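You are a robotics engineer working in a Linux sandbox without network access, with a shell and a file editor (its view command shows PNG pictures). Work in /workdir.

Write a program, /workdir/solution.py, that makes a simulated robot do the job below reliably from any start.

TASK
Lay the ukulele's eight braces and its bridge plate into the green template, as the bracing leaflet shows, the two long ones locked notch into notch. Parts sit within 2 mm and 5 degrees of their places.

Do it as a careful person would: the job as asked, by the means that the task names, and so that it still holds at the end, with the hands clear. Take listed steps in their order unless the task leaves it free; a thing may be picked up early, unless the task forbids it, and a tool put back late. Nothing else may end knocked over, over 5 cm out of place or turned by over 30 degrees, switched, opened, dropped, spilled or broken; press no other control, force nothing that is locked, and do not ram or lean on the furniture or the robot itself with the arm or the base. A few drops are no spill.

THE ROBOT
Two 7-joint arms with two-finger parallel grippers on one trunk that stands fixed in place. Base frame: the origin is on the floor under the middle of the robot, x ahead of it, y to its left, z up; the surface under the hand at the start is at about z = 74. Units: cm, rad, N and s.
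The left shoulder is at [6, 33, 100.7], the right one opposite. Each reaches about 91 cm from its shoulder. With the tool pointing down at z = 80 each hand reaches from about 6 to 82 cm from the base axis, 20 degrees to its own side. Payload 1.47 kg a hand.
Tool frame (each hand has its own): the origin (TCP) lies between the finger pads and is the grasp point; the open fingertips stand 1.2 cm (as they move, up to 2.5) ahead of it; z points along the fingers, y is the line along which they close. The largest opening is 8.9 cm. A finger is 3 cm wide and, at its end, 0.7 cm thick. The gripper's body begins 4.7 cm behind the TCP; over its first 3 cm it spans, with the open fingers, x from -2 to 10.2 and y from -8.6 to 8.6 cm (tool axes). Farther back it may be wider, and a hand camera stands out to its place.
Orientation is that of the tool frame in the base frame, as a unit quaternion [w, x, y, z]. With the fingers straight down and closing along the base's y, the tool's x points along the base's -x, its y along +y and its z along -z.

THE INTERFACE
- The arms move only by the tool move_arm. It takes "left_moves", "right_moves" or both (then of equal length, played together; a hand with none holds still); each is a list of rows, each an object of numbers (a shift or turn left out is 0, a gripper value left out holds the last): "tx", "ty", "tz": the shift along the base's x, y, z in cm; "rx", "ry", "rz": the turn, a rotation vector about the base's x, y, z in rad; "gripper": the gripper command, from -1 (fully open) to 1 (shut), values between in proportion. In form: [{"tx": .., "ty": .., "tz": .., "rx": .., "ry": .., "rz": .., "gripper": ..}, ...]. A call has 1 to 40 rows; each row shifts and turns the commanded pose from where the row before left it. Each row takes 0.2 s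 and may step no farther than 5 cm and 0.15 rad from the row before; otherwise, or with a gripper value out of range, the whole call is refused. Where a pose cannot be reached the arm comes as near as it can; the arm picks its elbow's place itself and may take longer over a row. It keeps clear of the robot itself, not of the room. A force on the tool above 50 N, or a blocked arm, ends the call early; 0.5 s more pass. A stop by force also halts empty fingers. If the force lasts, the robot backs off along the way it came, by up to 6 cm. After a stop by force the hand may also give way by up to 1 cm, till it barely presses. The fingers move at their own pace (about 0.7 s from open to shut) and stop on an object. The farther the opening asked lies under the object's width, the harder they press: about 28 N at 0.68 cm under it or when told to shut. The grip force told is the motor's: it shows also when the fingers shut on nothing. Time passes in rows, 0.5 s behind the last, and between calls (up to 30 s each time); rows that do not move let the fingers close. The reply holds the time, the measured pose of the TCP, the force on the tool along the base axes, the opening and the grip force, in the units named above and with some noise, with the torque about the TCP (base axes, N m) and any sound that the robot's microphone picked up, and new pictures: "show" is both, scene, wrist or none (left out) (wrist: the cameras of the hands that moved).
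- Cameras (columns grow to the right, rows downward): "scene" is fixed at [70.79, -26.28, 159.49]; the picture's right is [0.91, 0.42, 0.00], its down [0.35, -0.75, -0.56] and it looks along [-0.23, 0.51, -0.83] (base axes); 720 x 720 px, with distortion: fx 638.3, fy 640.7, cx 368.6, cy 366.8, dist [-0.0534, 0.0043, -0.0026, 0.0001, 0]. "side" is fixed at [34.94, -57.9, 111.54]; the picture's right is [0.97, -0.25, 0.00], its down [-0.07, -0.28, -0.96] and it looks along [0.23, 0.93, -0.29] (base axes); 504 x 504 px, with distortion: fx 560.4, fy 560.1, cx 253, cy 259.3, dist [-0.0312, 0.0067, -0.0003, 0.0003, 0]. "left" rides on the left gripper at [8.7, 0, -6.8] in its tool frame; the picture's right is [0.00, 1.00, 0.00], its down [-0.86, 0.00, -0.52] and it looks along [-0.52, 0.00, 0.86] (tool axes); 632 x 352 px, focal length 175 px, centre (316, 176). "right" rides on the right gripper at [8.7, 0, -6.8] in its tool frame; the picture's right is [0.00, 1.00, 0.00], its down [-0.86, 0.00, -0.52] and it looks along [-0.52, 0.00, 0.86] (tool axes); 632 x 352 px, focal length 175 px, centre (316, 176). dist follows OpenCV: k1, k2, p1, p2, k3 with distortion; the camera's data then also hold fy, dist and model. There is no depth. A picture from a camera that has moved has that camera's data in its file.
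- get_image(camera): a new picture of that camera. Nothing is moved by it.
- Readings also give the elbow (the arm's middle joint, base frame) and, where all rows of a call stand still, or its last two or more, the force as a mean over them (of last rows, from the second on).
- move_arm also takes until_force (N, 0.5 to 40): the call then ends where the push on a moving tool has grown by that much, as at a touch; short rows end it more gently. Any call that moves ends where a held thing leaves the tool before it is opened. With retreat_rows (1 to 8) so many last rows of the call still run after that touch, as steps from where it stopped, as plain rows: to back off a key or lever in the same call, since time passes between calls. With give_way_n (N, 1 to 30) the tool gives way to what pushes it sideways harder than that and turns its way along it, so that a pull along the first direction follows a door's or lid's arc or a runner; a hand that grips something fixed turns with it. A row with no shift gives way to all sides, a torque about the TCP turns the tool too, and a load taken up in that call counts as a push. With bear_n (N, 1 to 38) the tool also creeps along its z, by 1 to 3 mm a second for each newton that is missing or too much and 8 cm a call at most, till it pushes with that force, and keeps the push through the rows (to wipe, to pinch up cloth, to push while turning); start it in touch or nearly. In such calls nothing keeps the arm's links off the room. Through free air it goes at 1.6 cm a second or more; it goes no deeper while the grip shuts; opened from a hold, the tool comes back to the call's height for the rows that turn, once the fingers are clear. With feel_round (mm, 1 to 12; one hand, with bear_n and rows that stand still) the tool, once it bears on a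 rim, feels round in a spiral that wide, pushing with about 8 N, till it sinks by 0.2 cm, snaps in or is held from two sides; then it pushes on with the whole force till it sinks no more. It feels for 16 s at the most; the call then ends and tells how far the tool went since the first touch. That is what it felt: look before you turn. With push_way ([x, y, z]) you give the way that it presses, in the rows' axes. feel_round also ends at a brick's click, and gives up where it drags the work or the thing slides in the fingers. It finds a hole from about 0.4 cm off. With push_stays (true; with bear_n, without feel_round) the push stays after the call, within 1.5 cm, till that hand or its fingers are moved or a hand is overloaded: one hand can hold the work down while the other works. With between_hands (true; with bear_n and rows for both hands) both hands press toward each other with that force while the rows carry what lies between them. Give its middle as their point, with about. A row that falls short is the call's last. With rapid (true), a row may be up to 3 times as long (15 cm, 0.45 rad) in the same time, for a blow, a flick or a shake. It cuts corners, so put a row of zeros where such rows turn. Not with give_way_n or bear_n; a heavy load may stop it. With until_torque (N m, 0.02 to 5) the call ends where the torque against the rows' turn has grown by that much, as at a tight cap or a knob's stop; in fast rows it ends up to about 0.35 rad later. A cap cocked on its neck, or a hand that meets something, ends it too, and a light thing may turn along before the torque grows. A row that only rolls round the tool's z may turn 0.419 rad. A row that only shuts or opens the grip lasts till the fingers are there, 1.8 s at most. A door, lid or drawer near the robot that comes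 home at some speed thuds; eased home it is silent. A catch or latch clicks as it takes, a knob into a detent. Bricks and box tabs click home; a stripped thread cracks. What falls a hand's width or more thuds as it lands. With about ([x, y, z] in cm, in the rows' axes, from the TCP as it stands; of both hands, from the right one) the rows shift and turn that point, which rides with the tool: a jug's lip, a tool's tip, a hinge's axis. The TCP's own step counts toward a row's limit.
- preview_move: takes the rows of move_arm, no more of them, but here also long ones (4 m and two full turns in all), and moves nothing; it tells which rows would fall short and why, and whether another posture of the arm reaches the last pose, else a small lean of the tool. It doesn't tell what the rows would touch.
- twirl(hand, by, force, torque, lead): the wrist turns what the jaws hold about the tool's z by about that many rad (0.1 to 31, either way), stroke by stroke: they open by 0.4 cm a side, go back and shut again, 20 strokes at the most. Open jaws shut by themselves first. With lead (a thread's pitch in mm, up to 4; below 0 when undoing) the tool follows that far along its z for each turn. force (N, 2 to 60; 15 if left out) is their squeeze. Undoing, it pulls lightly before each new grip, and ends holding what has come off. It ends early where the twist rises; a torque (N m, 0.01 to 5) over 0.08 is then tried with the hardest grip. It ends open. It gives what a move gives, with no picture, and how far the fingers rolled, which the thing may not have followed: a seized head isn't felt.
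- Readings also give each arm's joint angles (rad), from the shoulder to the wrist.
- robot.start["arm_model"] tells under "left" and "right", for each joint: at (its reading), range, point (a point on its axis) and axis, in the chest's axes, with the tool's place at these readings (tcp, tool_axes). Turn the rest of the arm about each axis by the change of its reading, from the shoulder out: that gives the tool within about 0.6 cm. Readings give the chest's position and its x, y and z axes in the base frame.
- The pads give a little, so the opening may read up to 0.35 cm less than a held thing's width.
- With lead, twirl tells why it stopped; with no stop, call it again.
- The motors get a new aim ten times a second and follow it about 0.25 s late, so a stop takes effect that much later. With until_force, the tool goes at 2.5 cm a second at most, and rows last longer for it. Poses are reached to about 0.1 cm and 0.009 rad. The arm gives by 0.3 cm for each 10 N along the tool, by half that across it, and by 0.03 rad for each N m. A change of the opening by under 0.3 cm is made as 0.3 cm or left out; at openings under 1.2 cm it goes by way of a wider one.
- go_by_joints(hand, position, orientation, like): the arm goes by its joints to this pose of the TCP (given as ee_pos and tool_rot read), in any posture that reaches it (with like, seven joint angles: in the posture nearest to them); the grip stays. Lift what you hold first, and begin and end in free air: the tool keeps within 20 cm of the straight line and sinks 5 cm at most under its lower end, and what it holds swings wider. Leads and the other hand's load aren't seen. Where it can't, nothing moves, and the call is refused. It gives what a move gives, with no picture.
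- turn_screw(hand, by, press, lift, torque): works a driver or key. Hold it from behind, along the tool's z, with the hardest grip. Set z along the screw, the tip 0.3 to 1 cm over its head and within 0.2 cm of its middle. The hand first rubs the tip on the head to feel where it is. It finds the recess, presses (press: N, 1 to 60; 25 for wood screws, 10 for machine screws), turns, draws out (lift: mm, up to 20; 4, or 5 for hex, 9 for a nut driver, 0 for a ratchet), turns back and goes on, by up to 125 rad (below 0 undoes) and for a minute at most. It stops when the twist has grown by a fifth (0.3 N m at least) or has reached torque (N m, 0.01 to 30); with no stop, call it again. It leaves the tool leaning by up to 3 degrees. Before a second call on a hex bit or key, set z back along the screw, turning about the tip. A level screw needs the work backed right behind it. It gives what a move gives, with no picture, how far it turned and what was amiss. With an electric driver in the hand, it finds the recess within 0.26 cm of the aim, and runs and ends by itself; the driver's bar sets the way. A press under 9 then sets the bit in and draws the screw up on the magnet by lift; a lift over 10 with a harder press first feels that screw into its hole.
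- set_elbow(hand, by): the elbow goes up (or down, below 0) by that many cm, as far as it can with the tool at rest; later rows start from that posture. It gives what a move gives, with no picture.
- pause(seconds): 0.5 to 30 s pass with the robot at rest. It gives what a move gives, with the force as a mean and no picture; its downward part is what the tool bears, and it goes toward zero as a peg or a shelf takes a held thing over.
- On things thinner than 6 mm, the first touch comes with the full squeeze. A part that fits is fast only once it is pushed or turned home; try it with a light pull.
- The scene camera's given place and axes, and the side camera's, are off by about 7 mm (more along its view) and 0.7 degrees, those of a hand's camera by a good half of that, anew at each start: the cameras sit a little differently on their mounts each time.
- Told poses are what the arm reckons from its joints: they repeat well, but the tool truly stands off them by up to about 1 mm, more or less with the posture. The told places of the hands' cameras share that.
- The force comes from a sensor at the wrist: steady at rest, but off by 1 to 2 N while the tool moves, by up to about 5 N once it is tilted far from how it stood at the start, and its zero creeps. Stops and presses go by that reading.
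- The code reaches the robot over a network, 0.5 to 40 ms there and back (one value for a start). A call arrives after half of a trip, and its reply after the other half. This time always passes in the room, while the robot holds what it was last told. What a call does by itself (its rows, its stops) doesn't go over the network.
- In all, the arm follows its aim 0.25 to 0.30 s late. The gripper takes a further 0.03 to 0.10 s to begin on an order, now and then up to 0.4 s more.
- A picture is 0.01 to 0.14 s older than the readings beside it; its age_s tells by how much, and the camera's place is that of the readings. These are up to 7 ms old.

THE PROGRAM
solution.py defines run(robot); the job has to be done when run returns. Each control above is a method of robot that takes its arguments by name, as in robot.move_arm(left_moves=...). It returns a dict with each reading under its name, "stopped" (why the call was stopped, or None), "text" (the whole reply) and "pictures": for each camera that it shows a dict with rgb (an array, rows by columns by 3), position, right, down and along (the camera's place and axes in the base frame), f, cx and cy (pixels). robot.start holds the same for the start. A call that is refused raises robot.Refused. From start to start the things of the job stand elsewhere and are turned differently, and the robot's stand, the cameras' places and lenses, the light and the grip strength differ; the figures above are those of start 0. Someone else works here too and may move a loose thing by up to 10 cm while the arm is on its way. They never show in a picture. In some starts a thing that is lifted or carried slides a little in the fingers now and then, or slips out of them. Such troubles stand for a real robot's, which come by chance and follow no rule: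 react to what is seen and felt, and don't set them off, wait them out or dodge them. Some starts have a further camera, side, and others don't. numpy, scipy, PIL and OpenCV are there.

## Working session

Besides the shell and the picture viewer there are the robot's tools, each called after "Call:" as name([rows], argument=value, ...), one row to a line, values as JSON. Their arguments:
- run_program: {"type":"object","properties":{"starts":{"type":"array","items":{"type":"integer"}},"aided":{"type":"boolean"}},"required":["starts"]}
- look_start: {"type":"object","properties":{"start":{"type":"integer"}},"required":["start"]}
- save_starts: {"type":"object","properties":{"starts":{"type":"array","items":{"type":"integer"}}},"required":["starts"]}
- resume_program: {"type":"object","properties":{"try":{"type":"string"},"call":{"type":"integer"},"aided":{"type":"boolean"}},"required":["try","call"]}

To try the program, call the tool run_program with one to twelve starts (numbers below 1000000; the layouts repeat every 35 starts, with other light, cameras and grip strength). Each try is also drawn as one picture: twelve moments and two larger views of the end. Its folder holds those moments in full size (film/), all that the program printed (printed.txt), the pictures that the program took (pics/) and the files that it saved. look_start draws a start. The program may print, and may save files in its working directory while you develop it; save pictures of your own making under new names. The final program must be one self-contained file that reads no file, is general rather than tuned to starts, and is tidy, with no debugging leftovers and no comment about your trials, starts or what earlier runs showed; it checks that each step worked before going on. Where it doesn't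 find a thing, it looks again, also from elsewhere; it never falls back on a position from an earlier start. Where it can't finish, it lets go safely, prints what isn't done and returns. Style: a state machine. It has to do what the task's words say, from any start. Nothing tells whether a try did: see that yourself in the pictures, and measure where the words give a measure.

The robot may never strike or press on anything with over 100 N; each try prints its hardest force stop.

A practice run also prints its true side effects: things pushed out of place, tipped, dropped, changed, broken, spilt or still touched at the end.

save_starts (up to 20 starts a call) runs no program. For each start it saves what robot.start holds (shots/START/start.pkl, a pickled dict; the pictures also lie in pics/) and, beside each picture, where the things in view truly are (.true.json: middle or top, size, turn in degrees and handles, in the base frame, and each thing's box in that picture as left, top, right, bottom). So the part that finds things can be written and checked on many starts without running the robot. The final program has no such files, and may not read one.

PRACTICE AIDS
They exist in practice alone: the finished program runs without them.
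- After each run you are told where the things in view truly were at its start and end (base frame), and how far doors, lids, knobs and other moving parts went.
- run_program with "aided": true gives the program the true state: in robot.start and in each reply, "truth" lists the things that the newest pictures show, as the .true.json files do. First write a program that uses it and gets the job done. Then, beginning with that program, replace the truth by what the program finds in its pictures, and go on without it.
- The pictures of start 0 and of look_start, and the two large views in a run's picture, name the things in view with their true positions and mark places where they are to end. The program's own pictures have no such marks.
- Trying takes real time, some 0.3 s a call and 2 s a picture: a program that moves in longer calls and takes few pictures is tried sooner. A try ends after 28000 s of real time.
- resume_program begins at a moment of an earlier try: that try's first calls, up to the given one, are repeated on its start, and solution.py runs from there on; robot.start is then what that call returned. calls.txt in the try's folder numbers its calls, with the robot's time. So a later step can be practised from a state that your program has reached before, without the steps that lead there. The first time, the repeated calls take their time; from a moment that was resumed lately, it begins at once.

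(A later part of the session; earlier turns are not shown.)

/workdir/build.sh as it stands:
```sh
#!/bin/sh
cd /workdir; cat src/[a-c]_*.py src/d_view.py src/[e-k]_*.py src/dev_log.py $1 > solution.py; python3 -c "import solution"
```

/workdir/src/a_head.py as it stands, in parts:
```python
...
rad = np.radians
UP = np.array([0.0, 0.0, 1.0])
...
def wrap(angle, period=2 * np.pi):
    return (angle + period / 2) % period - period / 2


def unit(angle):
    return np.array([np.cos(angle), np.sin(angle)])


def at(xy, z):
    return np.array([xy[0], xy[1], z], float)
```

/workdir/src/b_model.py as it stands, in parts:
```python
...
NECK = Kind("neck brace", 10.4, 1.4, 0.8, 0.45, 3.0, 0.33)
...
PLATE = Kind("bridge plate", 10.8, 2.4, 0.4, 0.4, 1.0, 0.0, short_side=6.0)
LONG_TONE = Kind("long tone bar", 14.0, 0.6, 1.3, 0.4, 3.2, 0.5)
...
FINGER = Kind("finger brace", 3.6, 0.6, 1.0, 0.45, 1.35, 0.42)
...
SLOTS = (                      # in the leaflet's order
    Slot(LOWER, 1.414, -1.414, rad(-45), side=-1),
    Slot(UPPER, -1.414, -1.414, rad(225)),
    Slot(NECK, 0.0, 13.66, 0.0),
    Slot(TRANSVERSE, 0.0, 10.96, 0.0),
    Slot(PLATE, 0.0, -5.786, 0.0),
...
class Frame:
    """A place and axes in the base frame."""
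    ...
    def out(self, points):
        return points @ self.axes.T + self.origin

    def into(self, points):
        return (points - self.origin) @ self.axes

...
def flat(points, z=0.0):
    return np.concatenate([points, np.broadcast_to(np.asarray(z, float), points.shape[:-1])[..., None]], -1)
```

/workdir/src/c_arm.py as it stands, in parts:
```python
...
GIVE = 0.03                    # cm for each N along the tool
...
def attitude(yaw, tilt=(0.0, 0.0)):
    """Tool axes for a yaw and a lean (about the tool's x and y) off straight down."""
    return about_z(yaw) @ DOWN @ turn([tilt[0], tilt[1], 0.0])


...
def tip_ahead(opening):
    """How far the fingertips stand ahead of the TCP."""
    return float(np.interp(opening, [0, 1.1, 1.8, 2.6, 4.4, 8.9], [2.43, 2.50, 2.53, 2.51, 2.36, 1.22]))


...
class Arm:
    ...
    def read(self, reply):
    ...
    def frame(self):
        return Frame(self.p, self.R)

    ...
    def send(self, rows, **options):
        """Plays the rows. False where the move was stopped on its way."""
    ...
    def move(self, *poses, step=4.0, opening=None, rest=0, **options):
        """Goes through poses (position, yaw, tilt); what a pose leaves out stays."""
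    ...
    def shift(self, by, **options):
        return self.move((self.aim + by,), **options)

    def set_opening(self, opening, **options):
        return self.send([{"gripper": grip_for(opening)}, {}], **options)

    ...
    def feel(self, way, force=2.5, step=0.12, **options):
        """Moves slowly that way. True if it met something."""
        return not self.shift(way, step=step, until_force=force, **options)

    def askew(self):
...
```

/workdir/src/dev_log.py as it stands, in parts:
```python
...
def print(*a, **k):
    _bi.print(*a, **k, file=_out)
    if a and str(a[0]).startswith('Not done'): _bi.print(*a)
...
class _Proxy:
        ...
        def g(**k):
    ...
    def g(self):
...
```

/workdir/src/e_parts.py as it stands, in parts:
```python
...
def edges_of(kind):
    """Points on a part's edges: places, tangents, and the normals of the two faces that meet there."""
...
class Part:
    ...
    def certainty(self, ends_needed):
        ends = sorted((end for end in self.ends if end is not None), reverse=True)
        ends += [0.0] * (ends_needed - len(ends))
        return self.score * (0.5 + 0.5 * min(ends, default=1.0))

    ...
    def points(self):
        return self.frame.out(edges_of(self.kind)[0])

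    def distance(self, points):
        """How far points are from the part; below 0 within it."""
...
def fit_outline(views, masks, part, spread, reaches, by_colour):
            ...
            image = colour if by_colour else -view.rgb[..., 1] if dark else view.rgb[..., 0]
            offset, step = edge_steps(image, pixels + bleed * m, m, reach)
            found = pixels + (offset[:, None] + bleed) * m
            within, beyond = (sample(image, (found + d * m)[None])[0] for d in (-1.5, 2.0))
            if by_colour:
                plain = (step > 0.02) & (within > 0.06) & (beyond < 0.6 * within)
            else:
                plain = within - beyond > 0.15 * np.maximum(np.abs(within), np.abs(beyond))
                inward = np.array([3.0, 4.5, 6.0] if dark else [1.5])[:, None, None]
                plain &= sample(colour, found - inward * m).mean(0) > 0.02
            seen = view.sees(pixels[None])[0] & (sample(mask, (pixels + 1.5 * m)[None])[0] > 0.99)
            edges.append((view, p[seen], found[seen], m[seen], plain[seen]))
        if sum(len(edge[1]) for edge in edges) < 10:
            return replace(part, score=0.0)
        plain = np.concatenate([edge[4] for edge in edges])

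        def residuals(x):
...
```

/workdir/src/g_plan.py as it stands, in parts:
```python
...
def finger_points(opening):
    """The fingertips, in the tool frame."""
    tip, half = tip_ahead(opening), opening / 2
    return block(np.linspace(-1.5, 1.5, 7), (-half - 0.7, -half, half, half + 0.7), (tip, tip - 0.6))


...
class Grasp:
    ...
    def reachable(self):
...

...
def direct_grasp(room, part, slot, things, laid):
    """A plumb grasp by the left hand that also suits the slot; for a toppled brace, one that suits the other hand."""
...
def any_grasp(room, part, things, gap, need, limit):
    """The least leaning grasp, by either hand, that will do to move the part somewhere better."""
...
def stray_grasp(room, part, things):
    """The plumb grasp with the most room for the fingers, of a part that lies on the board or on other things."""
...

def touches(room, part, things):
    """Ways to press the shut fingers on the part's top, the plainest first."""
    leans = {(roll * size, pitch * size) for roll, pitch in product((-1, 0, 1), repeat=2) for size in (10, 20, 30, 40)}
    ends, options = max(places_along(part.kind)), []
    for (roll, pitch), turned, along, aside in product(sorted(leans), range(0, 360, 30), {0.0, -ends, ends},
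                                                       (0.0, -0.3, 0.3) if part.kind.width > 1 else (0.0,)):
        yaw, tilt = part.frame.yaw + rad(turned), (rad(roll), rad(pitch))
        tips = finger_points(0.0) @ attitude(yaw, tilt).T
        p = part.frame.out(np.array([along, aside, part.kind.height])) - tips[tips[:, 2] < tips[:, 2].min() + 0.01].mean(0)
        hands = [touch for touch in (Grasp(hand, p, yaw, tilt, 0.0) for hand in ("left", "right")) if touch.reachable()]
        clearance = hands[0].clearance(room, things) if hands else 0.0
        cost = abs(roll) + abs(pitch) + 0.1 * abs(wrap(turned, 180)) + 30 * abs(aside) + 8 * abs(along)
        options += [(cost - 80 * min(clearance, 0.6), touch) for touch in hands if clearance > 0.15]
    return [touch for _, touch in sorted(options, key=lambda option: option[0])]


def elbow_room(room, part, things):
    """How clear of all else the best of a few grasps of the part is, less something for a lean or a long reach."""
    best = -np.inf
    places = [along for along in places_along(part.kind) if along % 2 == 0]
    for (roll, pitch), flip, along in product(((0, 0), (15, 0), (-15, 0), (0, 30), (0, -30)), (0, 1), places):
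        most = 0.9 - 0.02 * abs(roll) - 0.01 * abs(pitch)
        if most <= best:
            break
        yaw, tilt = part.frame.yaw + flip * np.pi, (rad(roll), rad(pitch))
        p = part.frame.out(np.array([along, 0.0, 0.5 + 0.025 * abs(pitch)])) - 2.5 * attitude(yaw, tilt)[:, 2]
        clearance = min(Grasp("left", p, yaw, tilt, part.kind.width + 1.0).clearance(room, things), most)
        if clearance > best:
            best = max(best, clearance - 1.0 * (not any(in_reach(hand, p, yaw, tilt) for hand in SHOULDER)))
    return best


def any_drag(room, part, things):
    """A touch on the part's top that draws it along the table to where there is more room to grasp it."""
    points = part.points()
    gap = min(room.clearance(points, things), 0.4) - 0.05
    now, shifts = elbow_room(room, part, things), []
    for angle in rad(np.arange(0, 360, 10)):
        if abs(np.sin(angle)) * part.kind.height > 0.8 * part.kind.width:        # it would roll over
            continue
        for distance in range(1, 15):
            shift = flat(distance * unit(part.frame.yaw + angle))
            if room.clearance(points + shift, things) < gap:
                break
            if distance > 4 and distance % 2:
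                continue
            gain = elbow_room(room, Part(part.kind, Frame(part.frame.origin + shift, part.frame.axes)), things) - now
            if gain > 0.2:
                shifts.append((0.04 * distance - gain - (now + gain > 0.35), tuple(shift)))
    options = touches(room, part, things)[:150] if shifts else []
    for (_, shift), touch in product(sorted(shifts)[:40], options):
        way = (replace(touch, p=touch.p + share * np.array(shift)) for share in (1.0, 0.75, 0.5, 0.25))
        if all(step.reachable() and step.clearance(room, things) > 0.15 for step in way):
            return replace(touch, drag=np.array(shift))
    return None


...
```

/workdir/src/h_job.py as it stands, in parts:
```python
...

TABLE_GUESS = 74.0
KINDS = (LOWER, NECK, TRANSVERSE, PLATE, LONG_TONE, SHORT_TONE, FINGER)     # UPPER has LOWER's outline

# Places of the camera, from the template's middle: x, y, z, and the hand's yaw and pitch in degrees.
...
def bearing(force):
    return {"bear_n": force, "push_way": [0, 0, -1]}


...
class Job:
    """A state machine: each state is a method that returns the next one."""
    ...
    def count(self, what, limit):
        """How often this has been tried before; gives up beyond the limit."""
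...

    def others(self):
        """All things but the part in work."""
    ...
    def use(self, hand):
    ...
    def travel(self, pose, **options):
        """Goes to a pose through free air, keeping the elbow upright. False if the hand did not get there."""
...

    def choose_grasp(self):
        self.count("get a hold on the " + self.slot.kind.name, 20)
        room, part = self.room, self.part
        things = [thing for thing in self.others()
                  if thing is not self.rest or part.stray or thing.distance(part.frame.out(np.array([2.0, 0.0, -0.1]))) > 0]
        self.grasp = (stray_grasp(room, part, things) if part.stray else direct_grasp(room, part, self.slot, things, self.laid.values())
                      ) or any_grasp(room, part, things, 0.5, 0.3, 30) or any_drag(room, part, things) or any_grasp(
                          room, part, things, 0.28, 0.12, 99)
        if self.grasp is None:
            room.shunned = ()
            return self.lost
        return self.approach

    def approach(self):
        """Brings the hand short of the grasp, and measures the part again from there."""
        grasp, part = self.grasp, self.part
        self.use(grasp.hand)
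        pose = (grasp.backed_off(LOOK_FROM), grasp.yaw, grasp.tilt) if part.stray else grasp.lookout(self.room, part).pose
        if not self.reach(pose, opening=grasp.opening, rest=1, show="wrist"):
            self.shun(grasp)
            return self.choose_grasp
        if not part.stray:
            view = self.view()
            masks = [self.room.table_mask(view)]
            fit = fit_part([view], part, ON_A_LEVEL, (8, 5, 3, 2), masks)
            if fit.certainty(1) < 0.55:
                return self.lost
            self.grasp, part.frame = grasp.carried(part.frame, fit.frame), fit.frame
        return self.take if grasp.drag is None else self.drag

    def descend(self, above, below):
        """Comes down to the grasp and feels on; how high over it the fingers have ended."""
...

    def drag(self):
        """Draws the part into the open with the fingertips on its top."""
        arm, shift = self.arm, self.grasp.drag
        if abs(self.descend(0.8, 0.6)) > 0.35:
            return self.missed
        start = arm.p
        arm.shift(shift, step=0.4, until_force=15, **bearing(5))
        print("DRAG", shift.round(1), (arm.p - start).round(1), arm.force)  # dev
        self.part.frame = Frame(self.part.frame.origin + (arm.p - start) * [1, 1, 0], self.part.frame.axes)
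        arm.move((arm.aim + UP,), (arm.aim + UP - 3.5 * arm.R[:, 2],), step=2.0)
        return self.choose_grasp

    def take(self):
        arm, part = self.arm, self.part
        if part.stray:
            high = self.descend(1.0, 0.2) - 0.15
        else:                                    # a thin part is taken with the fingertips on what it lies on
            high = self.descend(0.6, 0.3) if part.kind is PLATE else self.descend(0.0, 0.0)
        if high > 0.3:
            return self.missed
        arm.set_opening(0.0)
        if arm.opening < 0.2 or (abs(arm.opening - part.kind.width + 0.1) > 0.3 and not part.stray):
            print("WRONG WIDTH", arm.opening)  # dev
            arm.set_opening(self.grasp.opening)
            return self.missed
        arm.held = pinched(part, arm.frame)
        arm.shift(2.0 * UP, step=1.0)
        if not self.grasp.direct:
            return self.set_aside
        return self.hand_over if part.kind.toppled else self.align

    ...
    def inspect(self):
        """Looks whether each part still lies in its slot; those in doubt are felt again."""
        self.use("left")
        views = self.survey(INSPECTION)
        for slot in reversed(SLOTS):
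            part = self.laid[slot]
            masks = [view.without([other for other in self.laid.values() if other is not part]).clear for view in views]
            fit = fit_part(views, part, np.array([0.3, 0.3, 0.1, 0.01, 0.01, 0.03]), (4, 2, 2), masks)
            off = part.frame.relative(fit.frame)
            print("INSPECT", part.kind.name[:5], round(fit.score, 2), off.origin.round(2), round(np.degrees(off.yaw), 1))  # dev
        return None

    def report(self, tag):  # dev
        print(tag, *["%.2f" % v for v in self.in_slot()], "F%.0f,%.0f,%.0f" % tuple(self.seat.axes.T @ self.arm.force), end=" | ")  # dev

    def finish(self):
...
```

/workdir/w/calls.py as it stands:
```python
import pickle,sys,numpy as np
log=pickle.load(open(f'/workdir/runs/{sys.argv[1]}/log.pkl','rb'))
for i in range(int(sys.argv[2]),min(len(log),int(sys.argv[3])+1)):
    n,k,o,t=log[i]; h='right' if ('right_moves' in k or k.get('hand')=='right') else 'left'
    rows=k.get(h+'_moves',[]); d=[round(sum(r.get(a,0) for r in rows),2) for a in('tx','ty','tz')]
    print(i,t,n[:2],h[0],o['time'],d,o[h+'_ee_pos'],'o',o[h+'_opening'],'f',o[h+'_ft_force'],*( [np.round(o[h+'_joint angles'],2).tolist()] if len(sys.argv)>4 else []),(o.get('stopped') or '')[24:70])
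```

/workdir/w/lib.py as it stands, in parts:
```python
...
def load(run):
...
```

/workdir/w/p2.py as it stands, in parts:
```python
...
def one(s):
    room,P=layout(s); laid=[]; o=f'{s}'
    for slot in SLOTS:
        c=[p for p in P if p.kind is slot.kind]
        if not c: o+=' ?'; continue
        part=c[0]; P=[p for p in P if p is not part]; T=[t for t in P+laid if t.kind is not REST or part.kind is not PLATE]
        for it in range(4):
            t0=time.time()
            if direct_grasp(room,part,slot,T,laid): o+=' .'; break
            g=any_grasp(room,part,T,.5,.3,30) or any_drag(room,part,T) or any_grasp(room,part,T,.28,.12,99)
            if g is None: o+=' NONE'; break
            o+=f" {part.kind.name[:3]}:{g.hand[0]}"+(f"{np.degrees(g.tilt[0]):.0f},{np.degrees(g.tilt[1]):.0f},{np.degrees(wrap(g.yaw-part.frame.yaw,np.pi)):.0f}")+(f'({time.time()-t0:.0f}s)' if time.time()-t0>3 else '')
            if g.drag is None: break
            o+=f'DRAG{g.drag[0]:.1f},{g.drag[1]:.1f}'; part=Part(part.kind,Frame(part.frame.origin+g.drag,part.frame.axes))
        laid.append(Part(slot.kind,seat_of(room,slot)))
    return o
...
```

```bash
cd /workdir && python3 - <<'EOF'
p='src/e_parts.py'; s=open(p).read()
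s=s.replace("[3.0, 4.5, 6.0] if dark","[1.5, 2.5, 3.5] if dark")
open(p,'w').write(s)

p='src/c_arm.py'; s=open(p).read()
s=s.replace('''        return not self.shift(way, step=step, until_force=force, **options)
''','''        if not self.shift(way, step=step, until_force=force, **options):
            return True
        way = way / np.linalg.norm(way)
        short = (self.aim - self.p) @ way
        if short > 0.25:
            self.aim = self.aim - short * way
        return short > 0.25
''')
open(p,'w').write(s)

p='src/g_plan.py'; s=open(p).read()
a=s.index('def touches('); b=s.index('def elbow_room(')
s=s[:a]+'''def touches(room, part, things):
    """Ways to press the shut fingers on the part's top, the steadiest first."""
    kind, options = part.kind, []
    leans = {(roll * size, pitch * size) for roll, pitch in product((-1, 0, 1), repeat=2) for size in (10, 20, 30, 40)}
    end = max(kind.length / 2 - kind.scallop - 0.5 * (kind is not NECK), 0.0) // 0.5 * 0.5
    top = part.points()[edges_of(kind)[0][:, 2] > kind.height - 0.15]
    asides = np.arange(-0.3, 0.31, 0.3) if kind.width < 1 else np.arange(-0.9, 0.91, 0.3)
    for (roll, pitch), turned, along, aside in product(sorted(leans), range(0, 360, 30), {0.0, -end, end}, asides):
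        yaw, tilt = part.frame.yaw + rad(turned), (rad(roll), rad(pitch))
        axes = attitude(yaw, tilt)
        face = part.frame.out(np.array([along, aside, kind.height]))
        tips = finger_points(0.0) @ axes.T + face - tip_ahead(0.0) * axes[:, 2]
        lowest = part.frame.into(tips[tips[:, 2] < tips[:, 2].min() + 0.01].mean(0))
        q = (top - face) @ axes
        under = q[(np.abs(q[:, 0]) < 1.5) & (np.abs(q[:, 1]) < 0.7), 2]
        on_edge = abs(lowest[1]) < kind.width / 2 and kind.top(lowest[0]) == kind.height
        if not len(under) and not on_edge:
            continue
        rise = kind.height - lowest[2] if on_edge else under.min() / axes[2, 2]
        p = face + rise * UP - tip_ahead(0.0) * axes[:, 2]
        slope = np.degrees(np.arcsin(abs(axes[:, 2] @ part.frame.axes[:, 1])))
        risk = max(0.45 - kind.width / 2 + abs(lowest[1]), 0.0) * (slope > 5) if on_edge else 0.05 * max(slope - 20, 0)
        hands = [touch for touch in (Grasp(hand, p, yaw, tilt, 0.0) for hand in ("left", "right")) if touch.reachable()]
        clearance = hands[0].clearance(room, things) if hands else 0.0
        cost = abs(roll) + abs(pitch) + 0.3 * abs(wrap(turned, 180)) + 20 * abs(aside) + 8 * abs(along) + 150 * risk
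        options += [(cost - 80 * min(clearance, 0.6), touch) for touch in hands if clearance > 0.15]
    return [touch for _, touch in sorted(options, key=lambda option: option[0])]


'''+s[b:]
s=s.replace("> 0.8 * part.kind.width:        # it would roll over","> 0.9 * part.kind.width:        # it would roll over")
open(p,'w').write(s)

p='w/p2.py'; s=open(p).read()
s=s.replace("o+=f'DRAG{g.drag[0]:.1f},{g.drag[1]:.1f}'","q=part.frame.into(g.frame.out(UP*2.43)); o+=f'[{q[0]:.1f},{q[1]:.1f},{q[2]-part.kind.height:.2f}|{g.clearance(room,T):.2f}]DRAG{g.drag[0]:.1f},{g.drag[1]:.1f}'")
open(p,'w').write(s)
EOF
time python3 w/p2.py
```

```text
2 . . . . . . . fin:l0,0,0[-0.0,-0.3,-0.00|0.35]DRAG-3.0,-2.7 . fin:r0,0,0
3 . . nec:l20,0,0(7s)[0.0,-0.3,0.15|1.05]DRAG-1.3,-3.8 . . bri:r0,0,0 . . . .
6 . . . . bri:r0,0,0 . sho:r-40,0,30[0.0,0.3,0.45|2.49]DRAG-5.3,-10.8 sho:r-15,0,0 . .
8 . . nec:l0,0,0(6s)[0.0,0.0,0.00|0.67]DRAG1.3,1.5 . . bri:r0,0,0 . . . fin:r0,0,0[0.0,-0.3,0.00|0.47]DRAG3.0,-2.6 .
11 . . nec:l20,0,0(6s)[-0.0,0.3,0.15|1.03]DRAG-1.6,-3.7 . . . . . . .
13 low:l-25,0,0 . nec:l0,0,0(7s)[0.0,0.3,0.00|0.65]DRAG-0.5,0.9 . . bri:r0,0,0 . . . fin:r0,0,0
19 . . nec:l-20,0,0(5s)[-0.0,0.3,0.15|1.30]DRAG-1.5,-3.7 . . bri:r0,0,0 . . . .
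21 low:l-10,0,0 . nec:l0,0,0(7s)[0.0,0.3,0.00|0.80]DRAG-1.4,1.4 . . bri:l0,-16,0 . . . .
27 . . . . . . . . fin:l20,20,0[-0.0,-0.0,0.26|3.17]DRAG-2.7,5.3 fin:l-15,0,0
30 . . . . bri:r0,-16,0 lon:l-10,0,0[0.0,0.3,0.11|0.41]DRAG0.0,-6.0 lon:l-15,-8,0 . . .
32 . . nec:r-10,0,0(9s)[-0.0,-0.3,0.07|0.66]DRAG-3.0,-0.1 . . bri:r0,-16,0 . . . .
real	0m41.873s
user	1m8.902s
sys	0m0.055s
```

```bash
cd /workdir && python3 - <<'EOF'
p='src/h_job.py'; s=open(p).read()
a=s.index('    def choose_grasp(self):'); b=s.index('    def approach(self):')
s=s[:a]+'''    def choose_grasp(self):
        self.count("get a hold on the " + self.slot.kind.name, 20)
        room, part, things = self.room, self.part, self.others()
        if self.rest and not part.stray and self.rest.distance(part.frame.out(np.array([2.0, 0.0, -0.1]))) < 0:
            things.remove(self.rest)             # the plate lies on it
        if part.stray:
            best = stray_grasp(room, part, things)
        else:
            best = direct_grasp(room, part, self.slot, things, self.laid.values())
        self.grasp = (best or any_grasp(room, part, things, 0.5, 0.3, 30) or any_drag(room, part, things)
                      or any_grasp(room, part, things, 0.28, 0.12, 99))
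        if self.grasp is None:
            room.shunned = ()
            return self.lost
        return self.approach

'''+s[b:]
s=s.replace("if fit.certainty(1) < 0.55:","if fit.certainty(1) < 0.5:")
a=s.index('    def drag(self):'); b=s.index('    def take(self):')
s=s[:a]+'''    def drag(self):
        """Draws the part toward the open with the fingertips on its top, as long as they stay on it."""
        arm, shift = self.arm, self.grasp.drag
        if abs(self.descend(0.8, 0.6)) > 0.35:
            return self.missed
        start, stretches = arm.p, int(np.ceil(np.linalg.norm(shift) / 2.0))
        for _ in range(min(stretches, 2 if self.part.kind.standing is FINGER else 4)):
            moved = arm.move(*[(arm.aim,)] * 4, (arm.aim + shift / stretches,), step=0.3, **bearing(10))
            if not moved or arm.p[2] < start[2] - 0.2 or np.linalg.norm(arm.force[:2]) > 9:
                break
        print("DRAG", shift.round(1), (arm.p - start).round(1), arm.force)  # dev
        self.part.frame = Frame(self.part.frame.origin + (arm.p - start) * [0.9, 0.9, 0], self.part.frame.axes)
        arm.move((arm.aim + 1.2 * UP,), (arm.aim + 1.2 * UP - 3.5 * arm.R[:, 2],), step=2.0)
        return self.choose_grasp

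'''+s[b:]
s=s.replace('''            print("INSPECT", part.kind.name[:5], round(fit.score, 2), off.origin.round(2), round(np.degrees(off.yaw), 1))  # dev
        return None
''','''            print("INSPECT", part.kind.name[:5], round(fit.score, 2), off.origin.round(2), round(np.degrees(off.yaw), 1))  # dev
            if fit.score < (0.45 if part.kind is PLATE else 0.75) or np.abs(off.origin[:2]).max() > 0.35:
                self.doubtful += [slot] * (not self.attempts[slot, "inspect"])
                self.attempts[slot, "inspect"] += 1
        return self.next_slot if self.doubtful else None
''')
open(p,'w').write(s)
EOF
cat > src/x_drag.py <<'EOF'
_ns = Job.next_slot
def _exp(self):
    Job.next_slot = _ns
    arm = self.use('left'); arm.set_opening(0.0)
    def true(name, near):
        arm.send([{}], show='wrist')
        T = [t for t in arm.reply['truth'] if t['name'] == name]
        return min(T, key=lambda t: np.linalg.norm(np.array(t['centre'][:2]) - near[:2]))
    for kind, near, L in ((LONG_TONE, np.array([38.6, 8.3]), ((0, 5, 6, 0, 1, .4), (0, 5, 6, 4, 1, .4), (0, 10, 6, 4, 1, .3), (0, 10, 6, 4, 3, .3), (0, 15, 6, 4, 1, .3), (0, 10, 6, 4, 1, .8), (0, 10, 6, 4, 1, .15), (90, 5, 1.5, 0, 1, .4))),
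                          (FINGER, np.array([53., 1.1]), ((0, 10, 4, 4, 2, .3), (0, 10, 4, 4, 2, .3), (90, 5, 1.5, 0, 1, .4)))):
        self.travel((at(near, 84), np.pi, (0., 0.)))
        sgn = 1
        for ang, N, D, pre, n, step in L:
            t = true(kind.name, near); c = np.array(t['centre']); y = rad(t['yaw']); y = y if np.sin(y) > 0 else y + np.pi
            if t['tilt'] > 20: break
            yaw, tilt = y, (0., 0.); R = attitude(yaw, tilt)
            p = at(c, self.room.table + kind.height) - R[:, 2] * tip_ahead(0.)
            self.travel((p + 1.5 * UP, yaw, tilt)); arm.move((p + 0.8 * UP,)); arm.feel(-1.5 * UP); z0 = arm.p[2]
            sgn = -sgn; d = flat(sgn * D * unit(y + rad(ang)))
            for _ in range(n): arm.move(*[(arm.aim,)] * pre, (arm.aim + d / n,), step=step, **bearing(N))
            F = arm.force.copy(); z1 = arm.p[2]
            arm.shift(4 * UP); near = c + d; t2 = true(kind.name, near); e = (np.array(t2['centre']) - c)
            print(kind.name[:4], ang, N, D, pre, n, step, 'moved %.1f' % (e @ d / D), 'dyaw', t2['yaw'] - t['yaw'], 'tilt', t2['tilt'], 'z %.2f %.2f' % (z0 - p[2], z1 - p[2]), 'mu %.2f' % (np.linalg.norm(F[:2]) / F[2]))
            near = np.array(t2['centre'])
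    keep = [SLOTS[5], SLOTS[7], SLOTS[8]]
    def ns(self):
        self.part, self.room.shunned = None, ()
        if self.doubtful:
            self.slot = self.doubtful.pop(0); return self.press
        self.slot = next((slot for slot in keep if slot not in self.laid), None)
        return self.find_part if self.slot else None
    Job.next_slot = ns
    return self.next_slot
Job.next_slot = _exp
EOF
./build.sh src/x_drag.py
```

```text
(no output)
```

Call:
run_program(starts=[3], aided=true)

```text
start 3: the program ran to its end; ended at 391 s after 219 calls; force stops 2, the hardest at 50 N; side effects: none; picture: runs/019_start3/film.png
truly, at the start (base frame, cm): lower cross brace middle [60.6, 57.2, 74.7], turned -2.0 degrees; upper cross brace middle [59.8, 53.9, 74.7], turned 3.0 degrees; transverse bar middle [59.0, 47.2, 74.8], turned -5.0 degrees; neck brace middle [59.5, 61.0, 74.4], turned 1.0 degrees; long tone bar middle [38.6, 8.3, 74.6], turned -92.0 degrees; short tone bar middle [70.6, 1.4, 74.6], turned 130.0 degrees; finger brace middle [53.0, 1.1, 74.5], turned 106.0 degrees; finger brace middle [60.2, 2.4, 74.5], turned 99.0 degrees; bridge plate middle [64.5, -9.0, 75.0], turned 0.0 degrees; white plug middle [52.0, -18.4, 74.5], turned 90.0 degrees; plate rest middle [64.5, -9.0, 74.4], turned -90.0 degrees; white plug middle [52.0, -22.6, 74.5], turned 90.0 degrees; white lead middle [62.0, -20.4, 74.2]; yellow plug middle [48.9, -31.9, 74.5], turned 0.0 degrees; yellow plug middle [53.1, -31.9, 74.5], turned 0.0 degrees; yellow lead middle [51.1, -41.0, 74.2]
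truly, at the end (base frame, cm): lower cross brace middle [60.6, 57.2, 74.7], turned -2.0 degrees; upper cross brace middle [59.8, 53.9, 74.7], turned 3.0 degrees; transverse bar middle [59.0, 47.2, 74.8], turned -5.0 degrees; neck brace middle [59.5, 61.0, 74.4], turned 1.0 degrees; long tone bar middle [61.7, 14.7, 76.5], turned -14.0 degrees; short tone bar middle [70.6, 1.4, 74.6], turned 130.0 degrees; finger brace middle [69.4, 21.9, 76.4], turned -135.0 degrees; finger brace middle [54.6, 21.9, 76.4], turned 135.0 degrees; bridge plate middle [64.5, -9.0, 75.0], turned 0.0 degrees; yellow lead middle [51.1, -41.0, 74.2]; yellow plug middle [48.9, -31.9, 74.5], turned 0.0 degrees; yellow plug middle [53.1, -31.9, 74.5], turned 0.0 degrees; white plug middle [52.0, -22.6, 74.5], turned 90.0 degrees; white plug middle [52.0, -18.4, 74.5], turned 90.0 degrees; bracing leaflet middle [87.7, 24.8, 87.3], turned -91.0 degrees; white lead middle [62.0, -20.4, 74.2]
solution.py:2046: RuntimeWarning: divide by zero encountered in scalar divide
  print(kind.name[:4], ang, N, D, pre, n, step, 'moved %.1f' % (e @ d / D), 'dyaw', t2['yaw'] - t['yaw'], 'tilt', t2['tilt'], 'z %.2f %.2f' % (z0 - p[2], z1 - p[2]), 'mu %.2f' % (np.linalg.norm(F[:2]) / F[2]))
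```

```bash
cd /workdir && cat runs/019_start3/dev.txt; wc -l solution.py; ls src
```

```text
long 0 5 6 0 1 0.4 moved 3.5 dyaw 0.0 tilt 0 z 0.02 0.04 mu 0.26
long 0 5 6 4 1 0.4 moved 4.6 dyaw 0.0 tilt 0 z 0.04 0.01 mu 0.46
long 0 10 6 4 1 0.3 moved 5.6 dyaw 0.0 tilt 0 z 0.01 -0.00 mu 0.46
long 0 10 6 4 3 0.3 moved 5.5 dyaw 0.0 tilt 0 z 0.02 -0.00 mu 0.45
long 0 15 6 4 1 0.3 moved 0.5 dyaw 0.0 tilt 0 z 0.02 0.02 mu 0.11
long 0 10 6 4 1 0.8 moved 4.0 dyaw 0.0 tilt 0 z 0.02 -0.01 mu 0.44
long 0 10 6 4 1 0.15 moved 5.9 dyaw 0.0 tilt 0 z 0.02 -0.00 mu 0.46
long 90 5 1.5 0 1 0.4 moved 0.0 dyaw 1.0 tilt 90 z 0.03 -0.25 mu inf
fing 0 10 4 4 2 0.3 moved 3.8 dyaw 0.0 tilt 0 z 0.01 -0.02 mu 0.43
fing 0 10 4 4 2 0.3 moved 3.3 dyaw 0.0 tilt 0 z 0.02 -0.03 mu 0.42
fing 90 5 1.5 0 1 0.4 moved 0.9 dyaw 0.0 tilt 0 z 0.01 0.07 mu 0.14

> 126 lost long tone  TRUE [40.6, 6.9, 74.3] -91.0 90 FOUND  lying [40.6  6.9 74.3] 89 0 0.9 
SEEN long ton -0.1 -0.0 0.0 yaw0 tilt 90; down [ 0.08 -0.04 -0.1 ] 
> 135 hand_over long tone  down [-0.01 -0.02  0.02] MET True 0.61 [0.07 0.56 0.42] time: 247.3
left_ee_pos: [41.03, 1.19, 81.32]
left_tool_rot: [0.386, 0.923, -0.001, 0.0]
left_ft_force: [0.0, 0.6, 0.3]
left_mean force: [0.07, 0.56, 

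> 145 set_aside long tone  aside [0.01 0.02 0.  ] SEEN long ton 0.0 0.0 -0.0 yaw0 tilt 0; down [-0.01  0.05 -0.01] HELD long ton 0.1 -0.0 0.0 yaw-0 tilt 0
A -0.59 -0.03 0.22 F0,0,0 | B -0.59 -0.02 0.23 F0,-0,0 | R -0.55 -0.03 0.16 F-0,1,4 | D 0.08 -0.01 0.13 F0,0,0 | R 0.10 -0.05 -0.03 F-3,0,7 | PRESS -0.01

> 176 lost finger bra TRUE [54.4, 0.8, 74.5] 106.0 0 TRUE [60.2, 2.4, 74.5] 99.0 0 FOUND   [54.4  0.8 74.5] 106 0 1.0 FOUND   [60.2  2.3 74.5] 98 0 1.0 
SEEN finger b -0.0 -0.0 0.0 yaw0 tilt 0; down [ 0.06  0.01 -0.02] HELD finger b -0.0 0.0 0.1 yaw0 tilt 0
A -0.59 -0.07 0.26 F-0,1,0 | B -0.62 -0.01 0.30 F-0,0,1 | R -0.65 0.02 0.23 F0,0,3 | D 0.06 -0.06 0.13 F-1,1,1 | R 0.01 0.02 -0.04 F1,-2,7 | PRESS 0.01
SEEN finger b -0.0 0.0 0.0 yaw1 tilt 0; down [ 0.06  0.1  -0.01] HELD finger b 0.1 0.0 -0.0 yaw0 tilt 0
A -0.60 -0.11 0.28 F0,0,1 | B -0.53 -0.03 0.27 F0,-1,0 | R -0.48 -0.04 0.20 F-0,0,4 | D 0.01 -0.08 0.15 F-0,0,1 | R 0.06 -0.04 -0.04 F-1,-2,6 | PRESS -0.01
2057 solution.py
a_head.py
b_model.py
c_arm.py
d_view.py
dev_log.py
e_parts.py
f_room.py
g_plan.py
h_job.py
x_drag.py
x_ins.py
x_probe.py
x_survey.py
```

```bash
cd /workdir && python3 - <<'EOF'
import pickle
log=pickle.load(open('runs/019_start3/log.pkl','rb'))
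for i,(n,k,o,t) in enumerate(log):
    if o.get('stopped') and 'changed by as much' not in o['stopped']: print(i,t,{a:b for a,b in k.items() if 'moves' not in a},o['stopped'][:300]); print(o['text'][-500:])
EOF
python3 w/calls.py 019_start3 60 72;  python3 w/calls.py 019_start3 120 150
```

```text
39 measure_right_camera {'bear_n': 5, 'push_way': [0, 0, -1]} stopped in row 14 (left hand): the force on the tool passed its limit at 50 N (the readings are from after the stop); the commanded pose is now the measured one
: 0.0
right_grasp_force: 20.3
right_joint angles: [-0.117, -0.311, -0.12, 2.407, -0.04, 1.045, -1.782]
right_elbow: [1.89, -33.2, 130.2]
left joints allow a turn about the tool's z of: [2.967, -4.712]
chest position: [-0.02, 0.02, 100.68]
chest axes: [[1.0, 0.0, 0.0], [0.0, 1.0, 0.0], [0.0, 0.0, 1.0]]
stops so far: 1, the hardest at 50 N
stopped in row 14 (left hand): the force on the tool passed its limit at 50 N (the readings are from after the stop); the commanded pose is now the measured one
77 measure_right_camera {'bear_n': 15, 'push_way': [0, 0, -1]} stopped in row 9 (left hand): the force on the tool passed its limit at 50 N (the readings are from after the stop); the commanded pose is now the measured one
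right_grasp_force: 20.5
right_joint angles: [-0.117, -0.311, -0.12, 2.407, -0.04, 1.045, -1.782]
right_elbow: [1.89, -33.2, 130.2]
left joints allow a turn about the tool's z of: [2.793, -4.189]
chest position: [-0.02, 0.01, 100.68]
chest axes: [[1.0, 0.0, 0.0], [0.0, 1.0, 0.0001], [0.0, -0.0001, 1.0]]
stops so far: 2, the hardest at 50 N
stopped in row 9 (left hand): the force on the tool passed its limit at 50 N (the readings are from after the stop); the commanded pose is now the measured one
60 measure_right_camera mo l 110.7 [0, 0, 0] [38.99, 3.34, 81.27] o 0.0 f [0.5, -0.1, -0.3] 
61 measure_right_camera mo l 111.5 [0.0, 0.0, 0.26] [38.98, 3.34, 81.59] o 0.0 f [0.2, 0.5, 0.0] 
62 measure_right_camera go l 112.2 [0, 0, 0] [38.94, 3.41, 81.7] o 0.0 f [0.3, -0.1, 0.0] 
63 measure_right_camera mo l 113.2 [0.11, 0.4, -2.46] [39.05, 3.77, 79.2] o 0.0 f [0.3, -0.1, -0.1] 
64 measure_right_camera mo l 113.9 [0.0, 0.0, -0.7] [39.08, 3.78, 78.46] o 0.0 f [0.5, 0.1, -0.1] 
65 measure_right_camera mo l 116.3 [0.0, 0.0, -1.5] [39.11, 3.76, 77.72] o 0.0 f [0.0, 0.4, 0.6] and): the force on the tool changed by as much
66 measure_right_camera mo l 119.0 [0.07, 2.0, 0.0] [39.38, 5.28, 77.7] o 0.0 f [-0.5, -4.5, 10.2] 
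67 measure_right_camera mo l 121.7 [0.07, 2.0, 0.0] [39.45, 7.37, 77.71] o 0.0 f [-0.9, -3.7, 10.8] 
68 measure_right_camera mo l 124.5 [0.07, 2.0, 0.0] [39.54, 9.46, 77.7] o 0.0 f [-0.6, -4.2, 9.4] 
69 measure_right_camera mo l 125.2 [0.0, 0.0, 4.0] [39.27, 9.95, 81.0] o 0.0 f [0.6, -0.1, -0.2] 
70 measure_right_camera mo l 125.9 [0, 0, 0] [39.33, 9.89, 81.08] o 0.0 f [0.4, -0.1, -0.2] 
71 measure_right_camera mo l 126.7 [0, 0, 0] [39.33, 9.89, 81.08] o 0.0 f [0.2, -0.2, -0.4] 
72 measure_right_camera mo l 127.5 [0.0, 0.0, 0.26] [39.31, 9.89, 81.3] o 0.0 f [0.0, 0.2, 0.0] 
120 measure_right_camera mo l 203.0 [0.3, -0.65, -2.17] [53.57, 0.56, 78.34] o 0.0 f [0.0, 0.2, -0.1] 
121 measure_right_camera mo l 203.8 [-0.07, 0.14, -0.14] [53.5, 0.67, 78.21] o 0.0 f [0.0, 0.1, -0.1] 
122 measure_right_camera mo l 206.2 [0.0, 0.0, -1.5] [53.5, 0.7, 77.41] o 0.0 f [0.0, 0.1, 0.4] and): the force on the tool changed by as much
123 measure_right_camera mo l 207.5 [1.44, 0.41, 0.0] [55.0, 1.04, 77.47] o 0.0 f [-0.8, 0.0, 5.6] 
124 measure_right_camera mo l 208.2 [0.0, 0.0, 4.0] [54.85, 1.18, 81.02] o 0.0 f [-0.2, 0.1, -0.1] 
125 measure_right_camera mo l 209.0 [0, 0, 0] [54.91, 1.13, 81.08] o 0.0 f [0.1, 0.0, 0.0] 
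126 approach mo l 211.1 [-16.45, 9.42, 0.18] [38.47, 10.51, 81.29] o 1.79 f [-0.2, 0.0, 0.1] 
127 lost mo l 212.3 [0, 0, 0] [38.47, 10.51, 81.29] o 0.0 f [-0.3, -0.1, 0.0] 
128 lost mo l 214.1 [-0.06, 6.52, 7.53] [38.39, 17.05, 88.79] o 0.0 f [0.2, -0.1, 0.0] 
129 lost mo l 216.8 [-0.84, -2.28, -6.0] [37.55, 14.69, 82.76] o 0.0 f [0.0, 0.0, 0.2] 
130 approach mo l 224.8 [18.46, 20.97, 9.18] [56.04, 35.8, 91.97] o 0.0 f [0.2, -0.2, 0.1] 
131 approach mo r 229.0 [-1.48, 46.72, -13.92] [40.59, 4.66, 81.0] o 2.47 f [0.4, -0.4, 0.0] 
132 take mo r 230.1 [0.1, 4.22, -2.1] [40.71, 8.96, 78.88] o 2.47 f [0.2, -0.3, -0.1] 
133 take mo r 231.7 [0.0, 0.0, -2.4] [40.69, 8.9, 76.48] o 2.47 f [0.4, -0.3, 0.1] 
134 take mo r 232.8 [0, 0, 0] [40.67, 8.92, 76.47] o 1.33 f [0.6, -0.2, 0.2] 
135 take mo r 233.7 [0.0, 0.0, 2.0] [40.74, 8.91, 78.51] o 1.33 f [0.1, -0.6, -0.4] 
136 hand_over mo r 234.6 [0.0, 0.0, 2.92] [40.74, 8.89, 81.38] o 1.33 f [0.4, -0.3, 0.2] 
137 hand_over go r 235.8 [0, 0, 0] [40.57, 8.95, 81.44] o 1.29 f [0.8, -0.3, 0.0] 
138 hand_over mo r 239.6 [4.13, -10.71, 0.0] [44.84, -1.75, 81.47] o 1.29 f [0.5, -0.3, -0.1] 
139 hand_over mo l 243.7 [-14.99, -28.86, -5.04] [41.04, 7.06, 86.86] o 1.79 f [0.0, 0.3, 0.1] 
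140 hand_over mo l 244.7 [0.0, -4.16, -3.86] [41.03, 2.84, 82.98] o 1.79 f [0.1, 0.4, 0.3] 
141 hand_over mo l 246.2 [0.0, -1.7, -1.7] [41.03, 1.18, 81.33] o 1.79 f [0.0, 0.3, 0.5] 
142 hand_over mo l 247.3 [0, 0, 0] [41.03, 1.19, 81.32] o 0.61 f [0.0, 0.6, 0.3] 
143 hand_over mo r 248.5 [0, 0, 0] [44.85, -1.75, 81.5] o 2.32 f [0.4, -0.5, -0.1] 
144 hand_over mo r 249.8 [-0.03, -6.37, 6.36] [44.69, -8.1, 87.82] o 2.32 f [0.0, -0.3, -0.3] 
145 hand_over mo r 254.0 [-2.72, -33.87, 7.14] [42.12, -42.01, 95.0] o 2.32 f [0.4, -0.1, -0.3] 
146 set_aside mo l 254.7 [0.0, 0.0, 0.0] [41.03, 1.18, 81.33] o 0.61 f [0.1, 0.2, 0.3] 
147 set_aside go l 256.6 [0, 0, 0] [41.09, 1.18, 81.33] o 0.61 f [0.6, 0.8, 0.5] 
148 set_aside mo l 258.7 [-1.1, -1.34, -2.92] [39.92, -0.15, 78.39] o 0.61 f [0.1, 0.0, 0.2] 
149 set_aside mo l 259.9 [0.0, 0.0, -1.1] [39.94, -0.17, 77.25] o 0.61 f [0.2, -0.3, 0.1] 
150 set_aside mo l 262.0 [0.0, 0.0, -1.6] [39.95, -0.13, 76.59] o 0.61 f [-0.2, -0.1, 0.3] and): the force on the tool changed by as much
```

View /workdir/runs/019_start3/film.png

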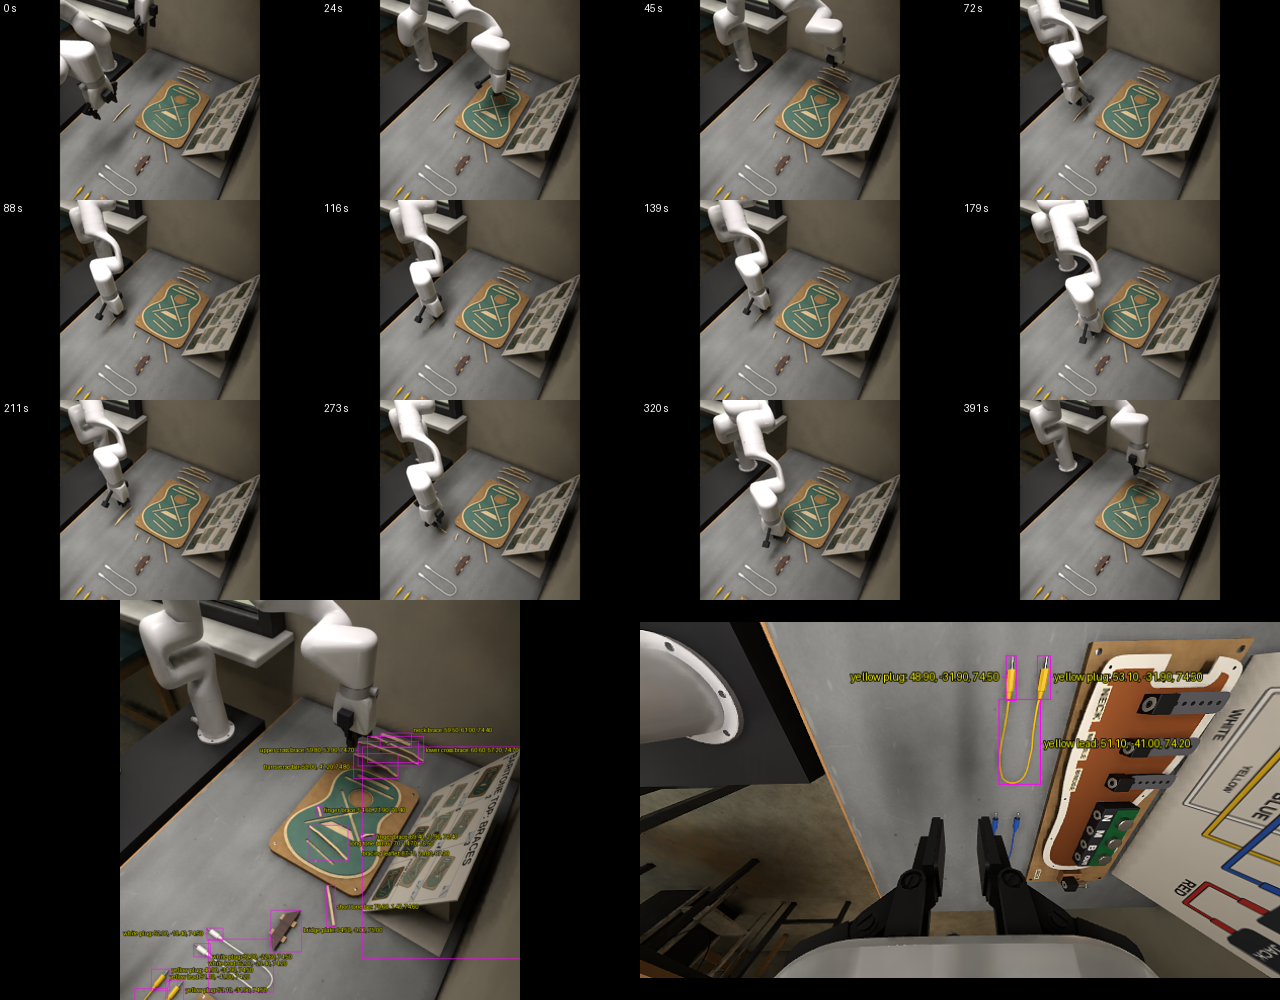

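```bash
cd /workdir && python3 - <<'EOF'
p='src/h_job.py'; s=open(p).read()
a=s.index('    def drag(self):'); b=s.index('    def take(self):')
s=s[:a]+'''    def drag(self):
        """Draws the part toward the open with the fingertips on its top, as long as they stay on it."""
        arm, shift = self.arm, self.grasp.drag
        if abs(self.descend(0.8, 0.6)) > 0.35:
            return self.missed
        start, stretches = arm.p, int(np.ceil(np.linalg.norm(shift) / 2.0))
        for _ in range(min(stretches, 3 if self.part.kind.standing is FINGER else 6)):
            arm.shift(-0.8 * GIVE * (DRAG_PRESS - arm.force[2]) * UP, step=0.1, rest=2)
            print("N%.1f" % arm.force[2], end=" ")  # dev
            if arm.p[2] < start[2] - 0.15 or not arm.shift(shift / stretches, step=0.25, rest=2, until_force=DRAG_PRESS):
                break
            print("n%.1f" % arm.force[2], end=" ")  # dev
        print("DRAG", shift.round(1), (arm.p - start).round(1), arm.force)  # dev
        self.part.frame = Frame(self.part.frame.origin + (arm.p - start) * [1, 1, 0], self.part.frame.axes)
        over = at(arm.p, arm.p[2] + 1.0)
        arm.move((over,), (over - 3.5 * arm.R[:, 2],), step=1.0)
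        return self.choose_grasp

'''+s[b:]
s=s.replace('''TABLE_GUESS = 74.0
''','''TABLE_GUESS = 74.0
DRAG_PRESS = 10.0
''')
s=s.replace('''            if fit.certainty(1) < 0.5:
''','''            print("off", part.frame.into(fit.frame.origin)[:2].round(1), round(fit.certainty(1), 2), end=" ")  # dev
            if fit.certainty(1) < 0.5:
''')
open(p,'w').write(s)
EOF
./build.sh
cat > w/sum.py <<'EOF'
# short account of runs: only what is unusual
import sys,glob,re
for d in sorted(glob.glob(f'/workdir/runs/{sys.argv[1]}_*'),key=lambda d:int(d.split('start')[1])):
    t=open(d+'/dev.txt').read(); print('==',d.split('/')[-1])
    t=re.sub(r'notch [-\d. ]+\n','',t)
    t=re.sub(r'SEEN [a-z ]{8} (-?0\.[012] ){3}yaw-?[012] tilt 0; ','',t)
    t=re.sub(r'HELD [a-z ]{8} (-?0\.[012] ){3}yaw-?[012] tilt [0-3]\n','',t)
    t=re.sub(r'off \[ ?-?0\.[0-4]? +-?0\.[0-4]? ?\] (0\.[7-9]\d?|1\.0) ','',t)
    t=re.sub(r'down \[( *-?0\.([01]\d?)? *){3}\] ','',t)
    t=re.sub(r'aside \[( *-?0\.([01]\d?)? *){3}\] ','',t)
    t=re.sub(r'([ABRD] [-\d. ]+F[-\d,]+ \| )+PRESS -?0\.0\d\n','ok ',t)
    t=re.sub(r'INSPECT [a-z ]{5} (0\.[7-9]\d?|1\.0) \[( *-?0\.([012]\d?)? *){3}\] -?0\.\d\n','i',t)
    print(re.sub(r'\n+','\n',t).strip())
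EOF
```

```text
(no output)
```

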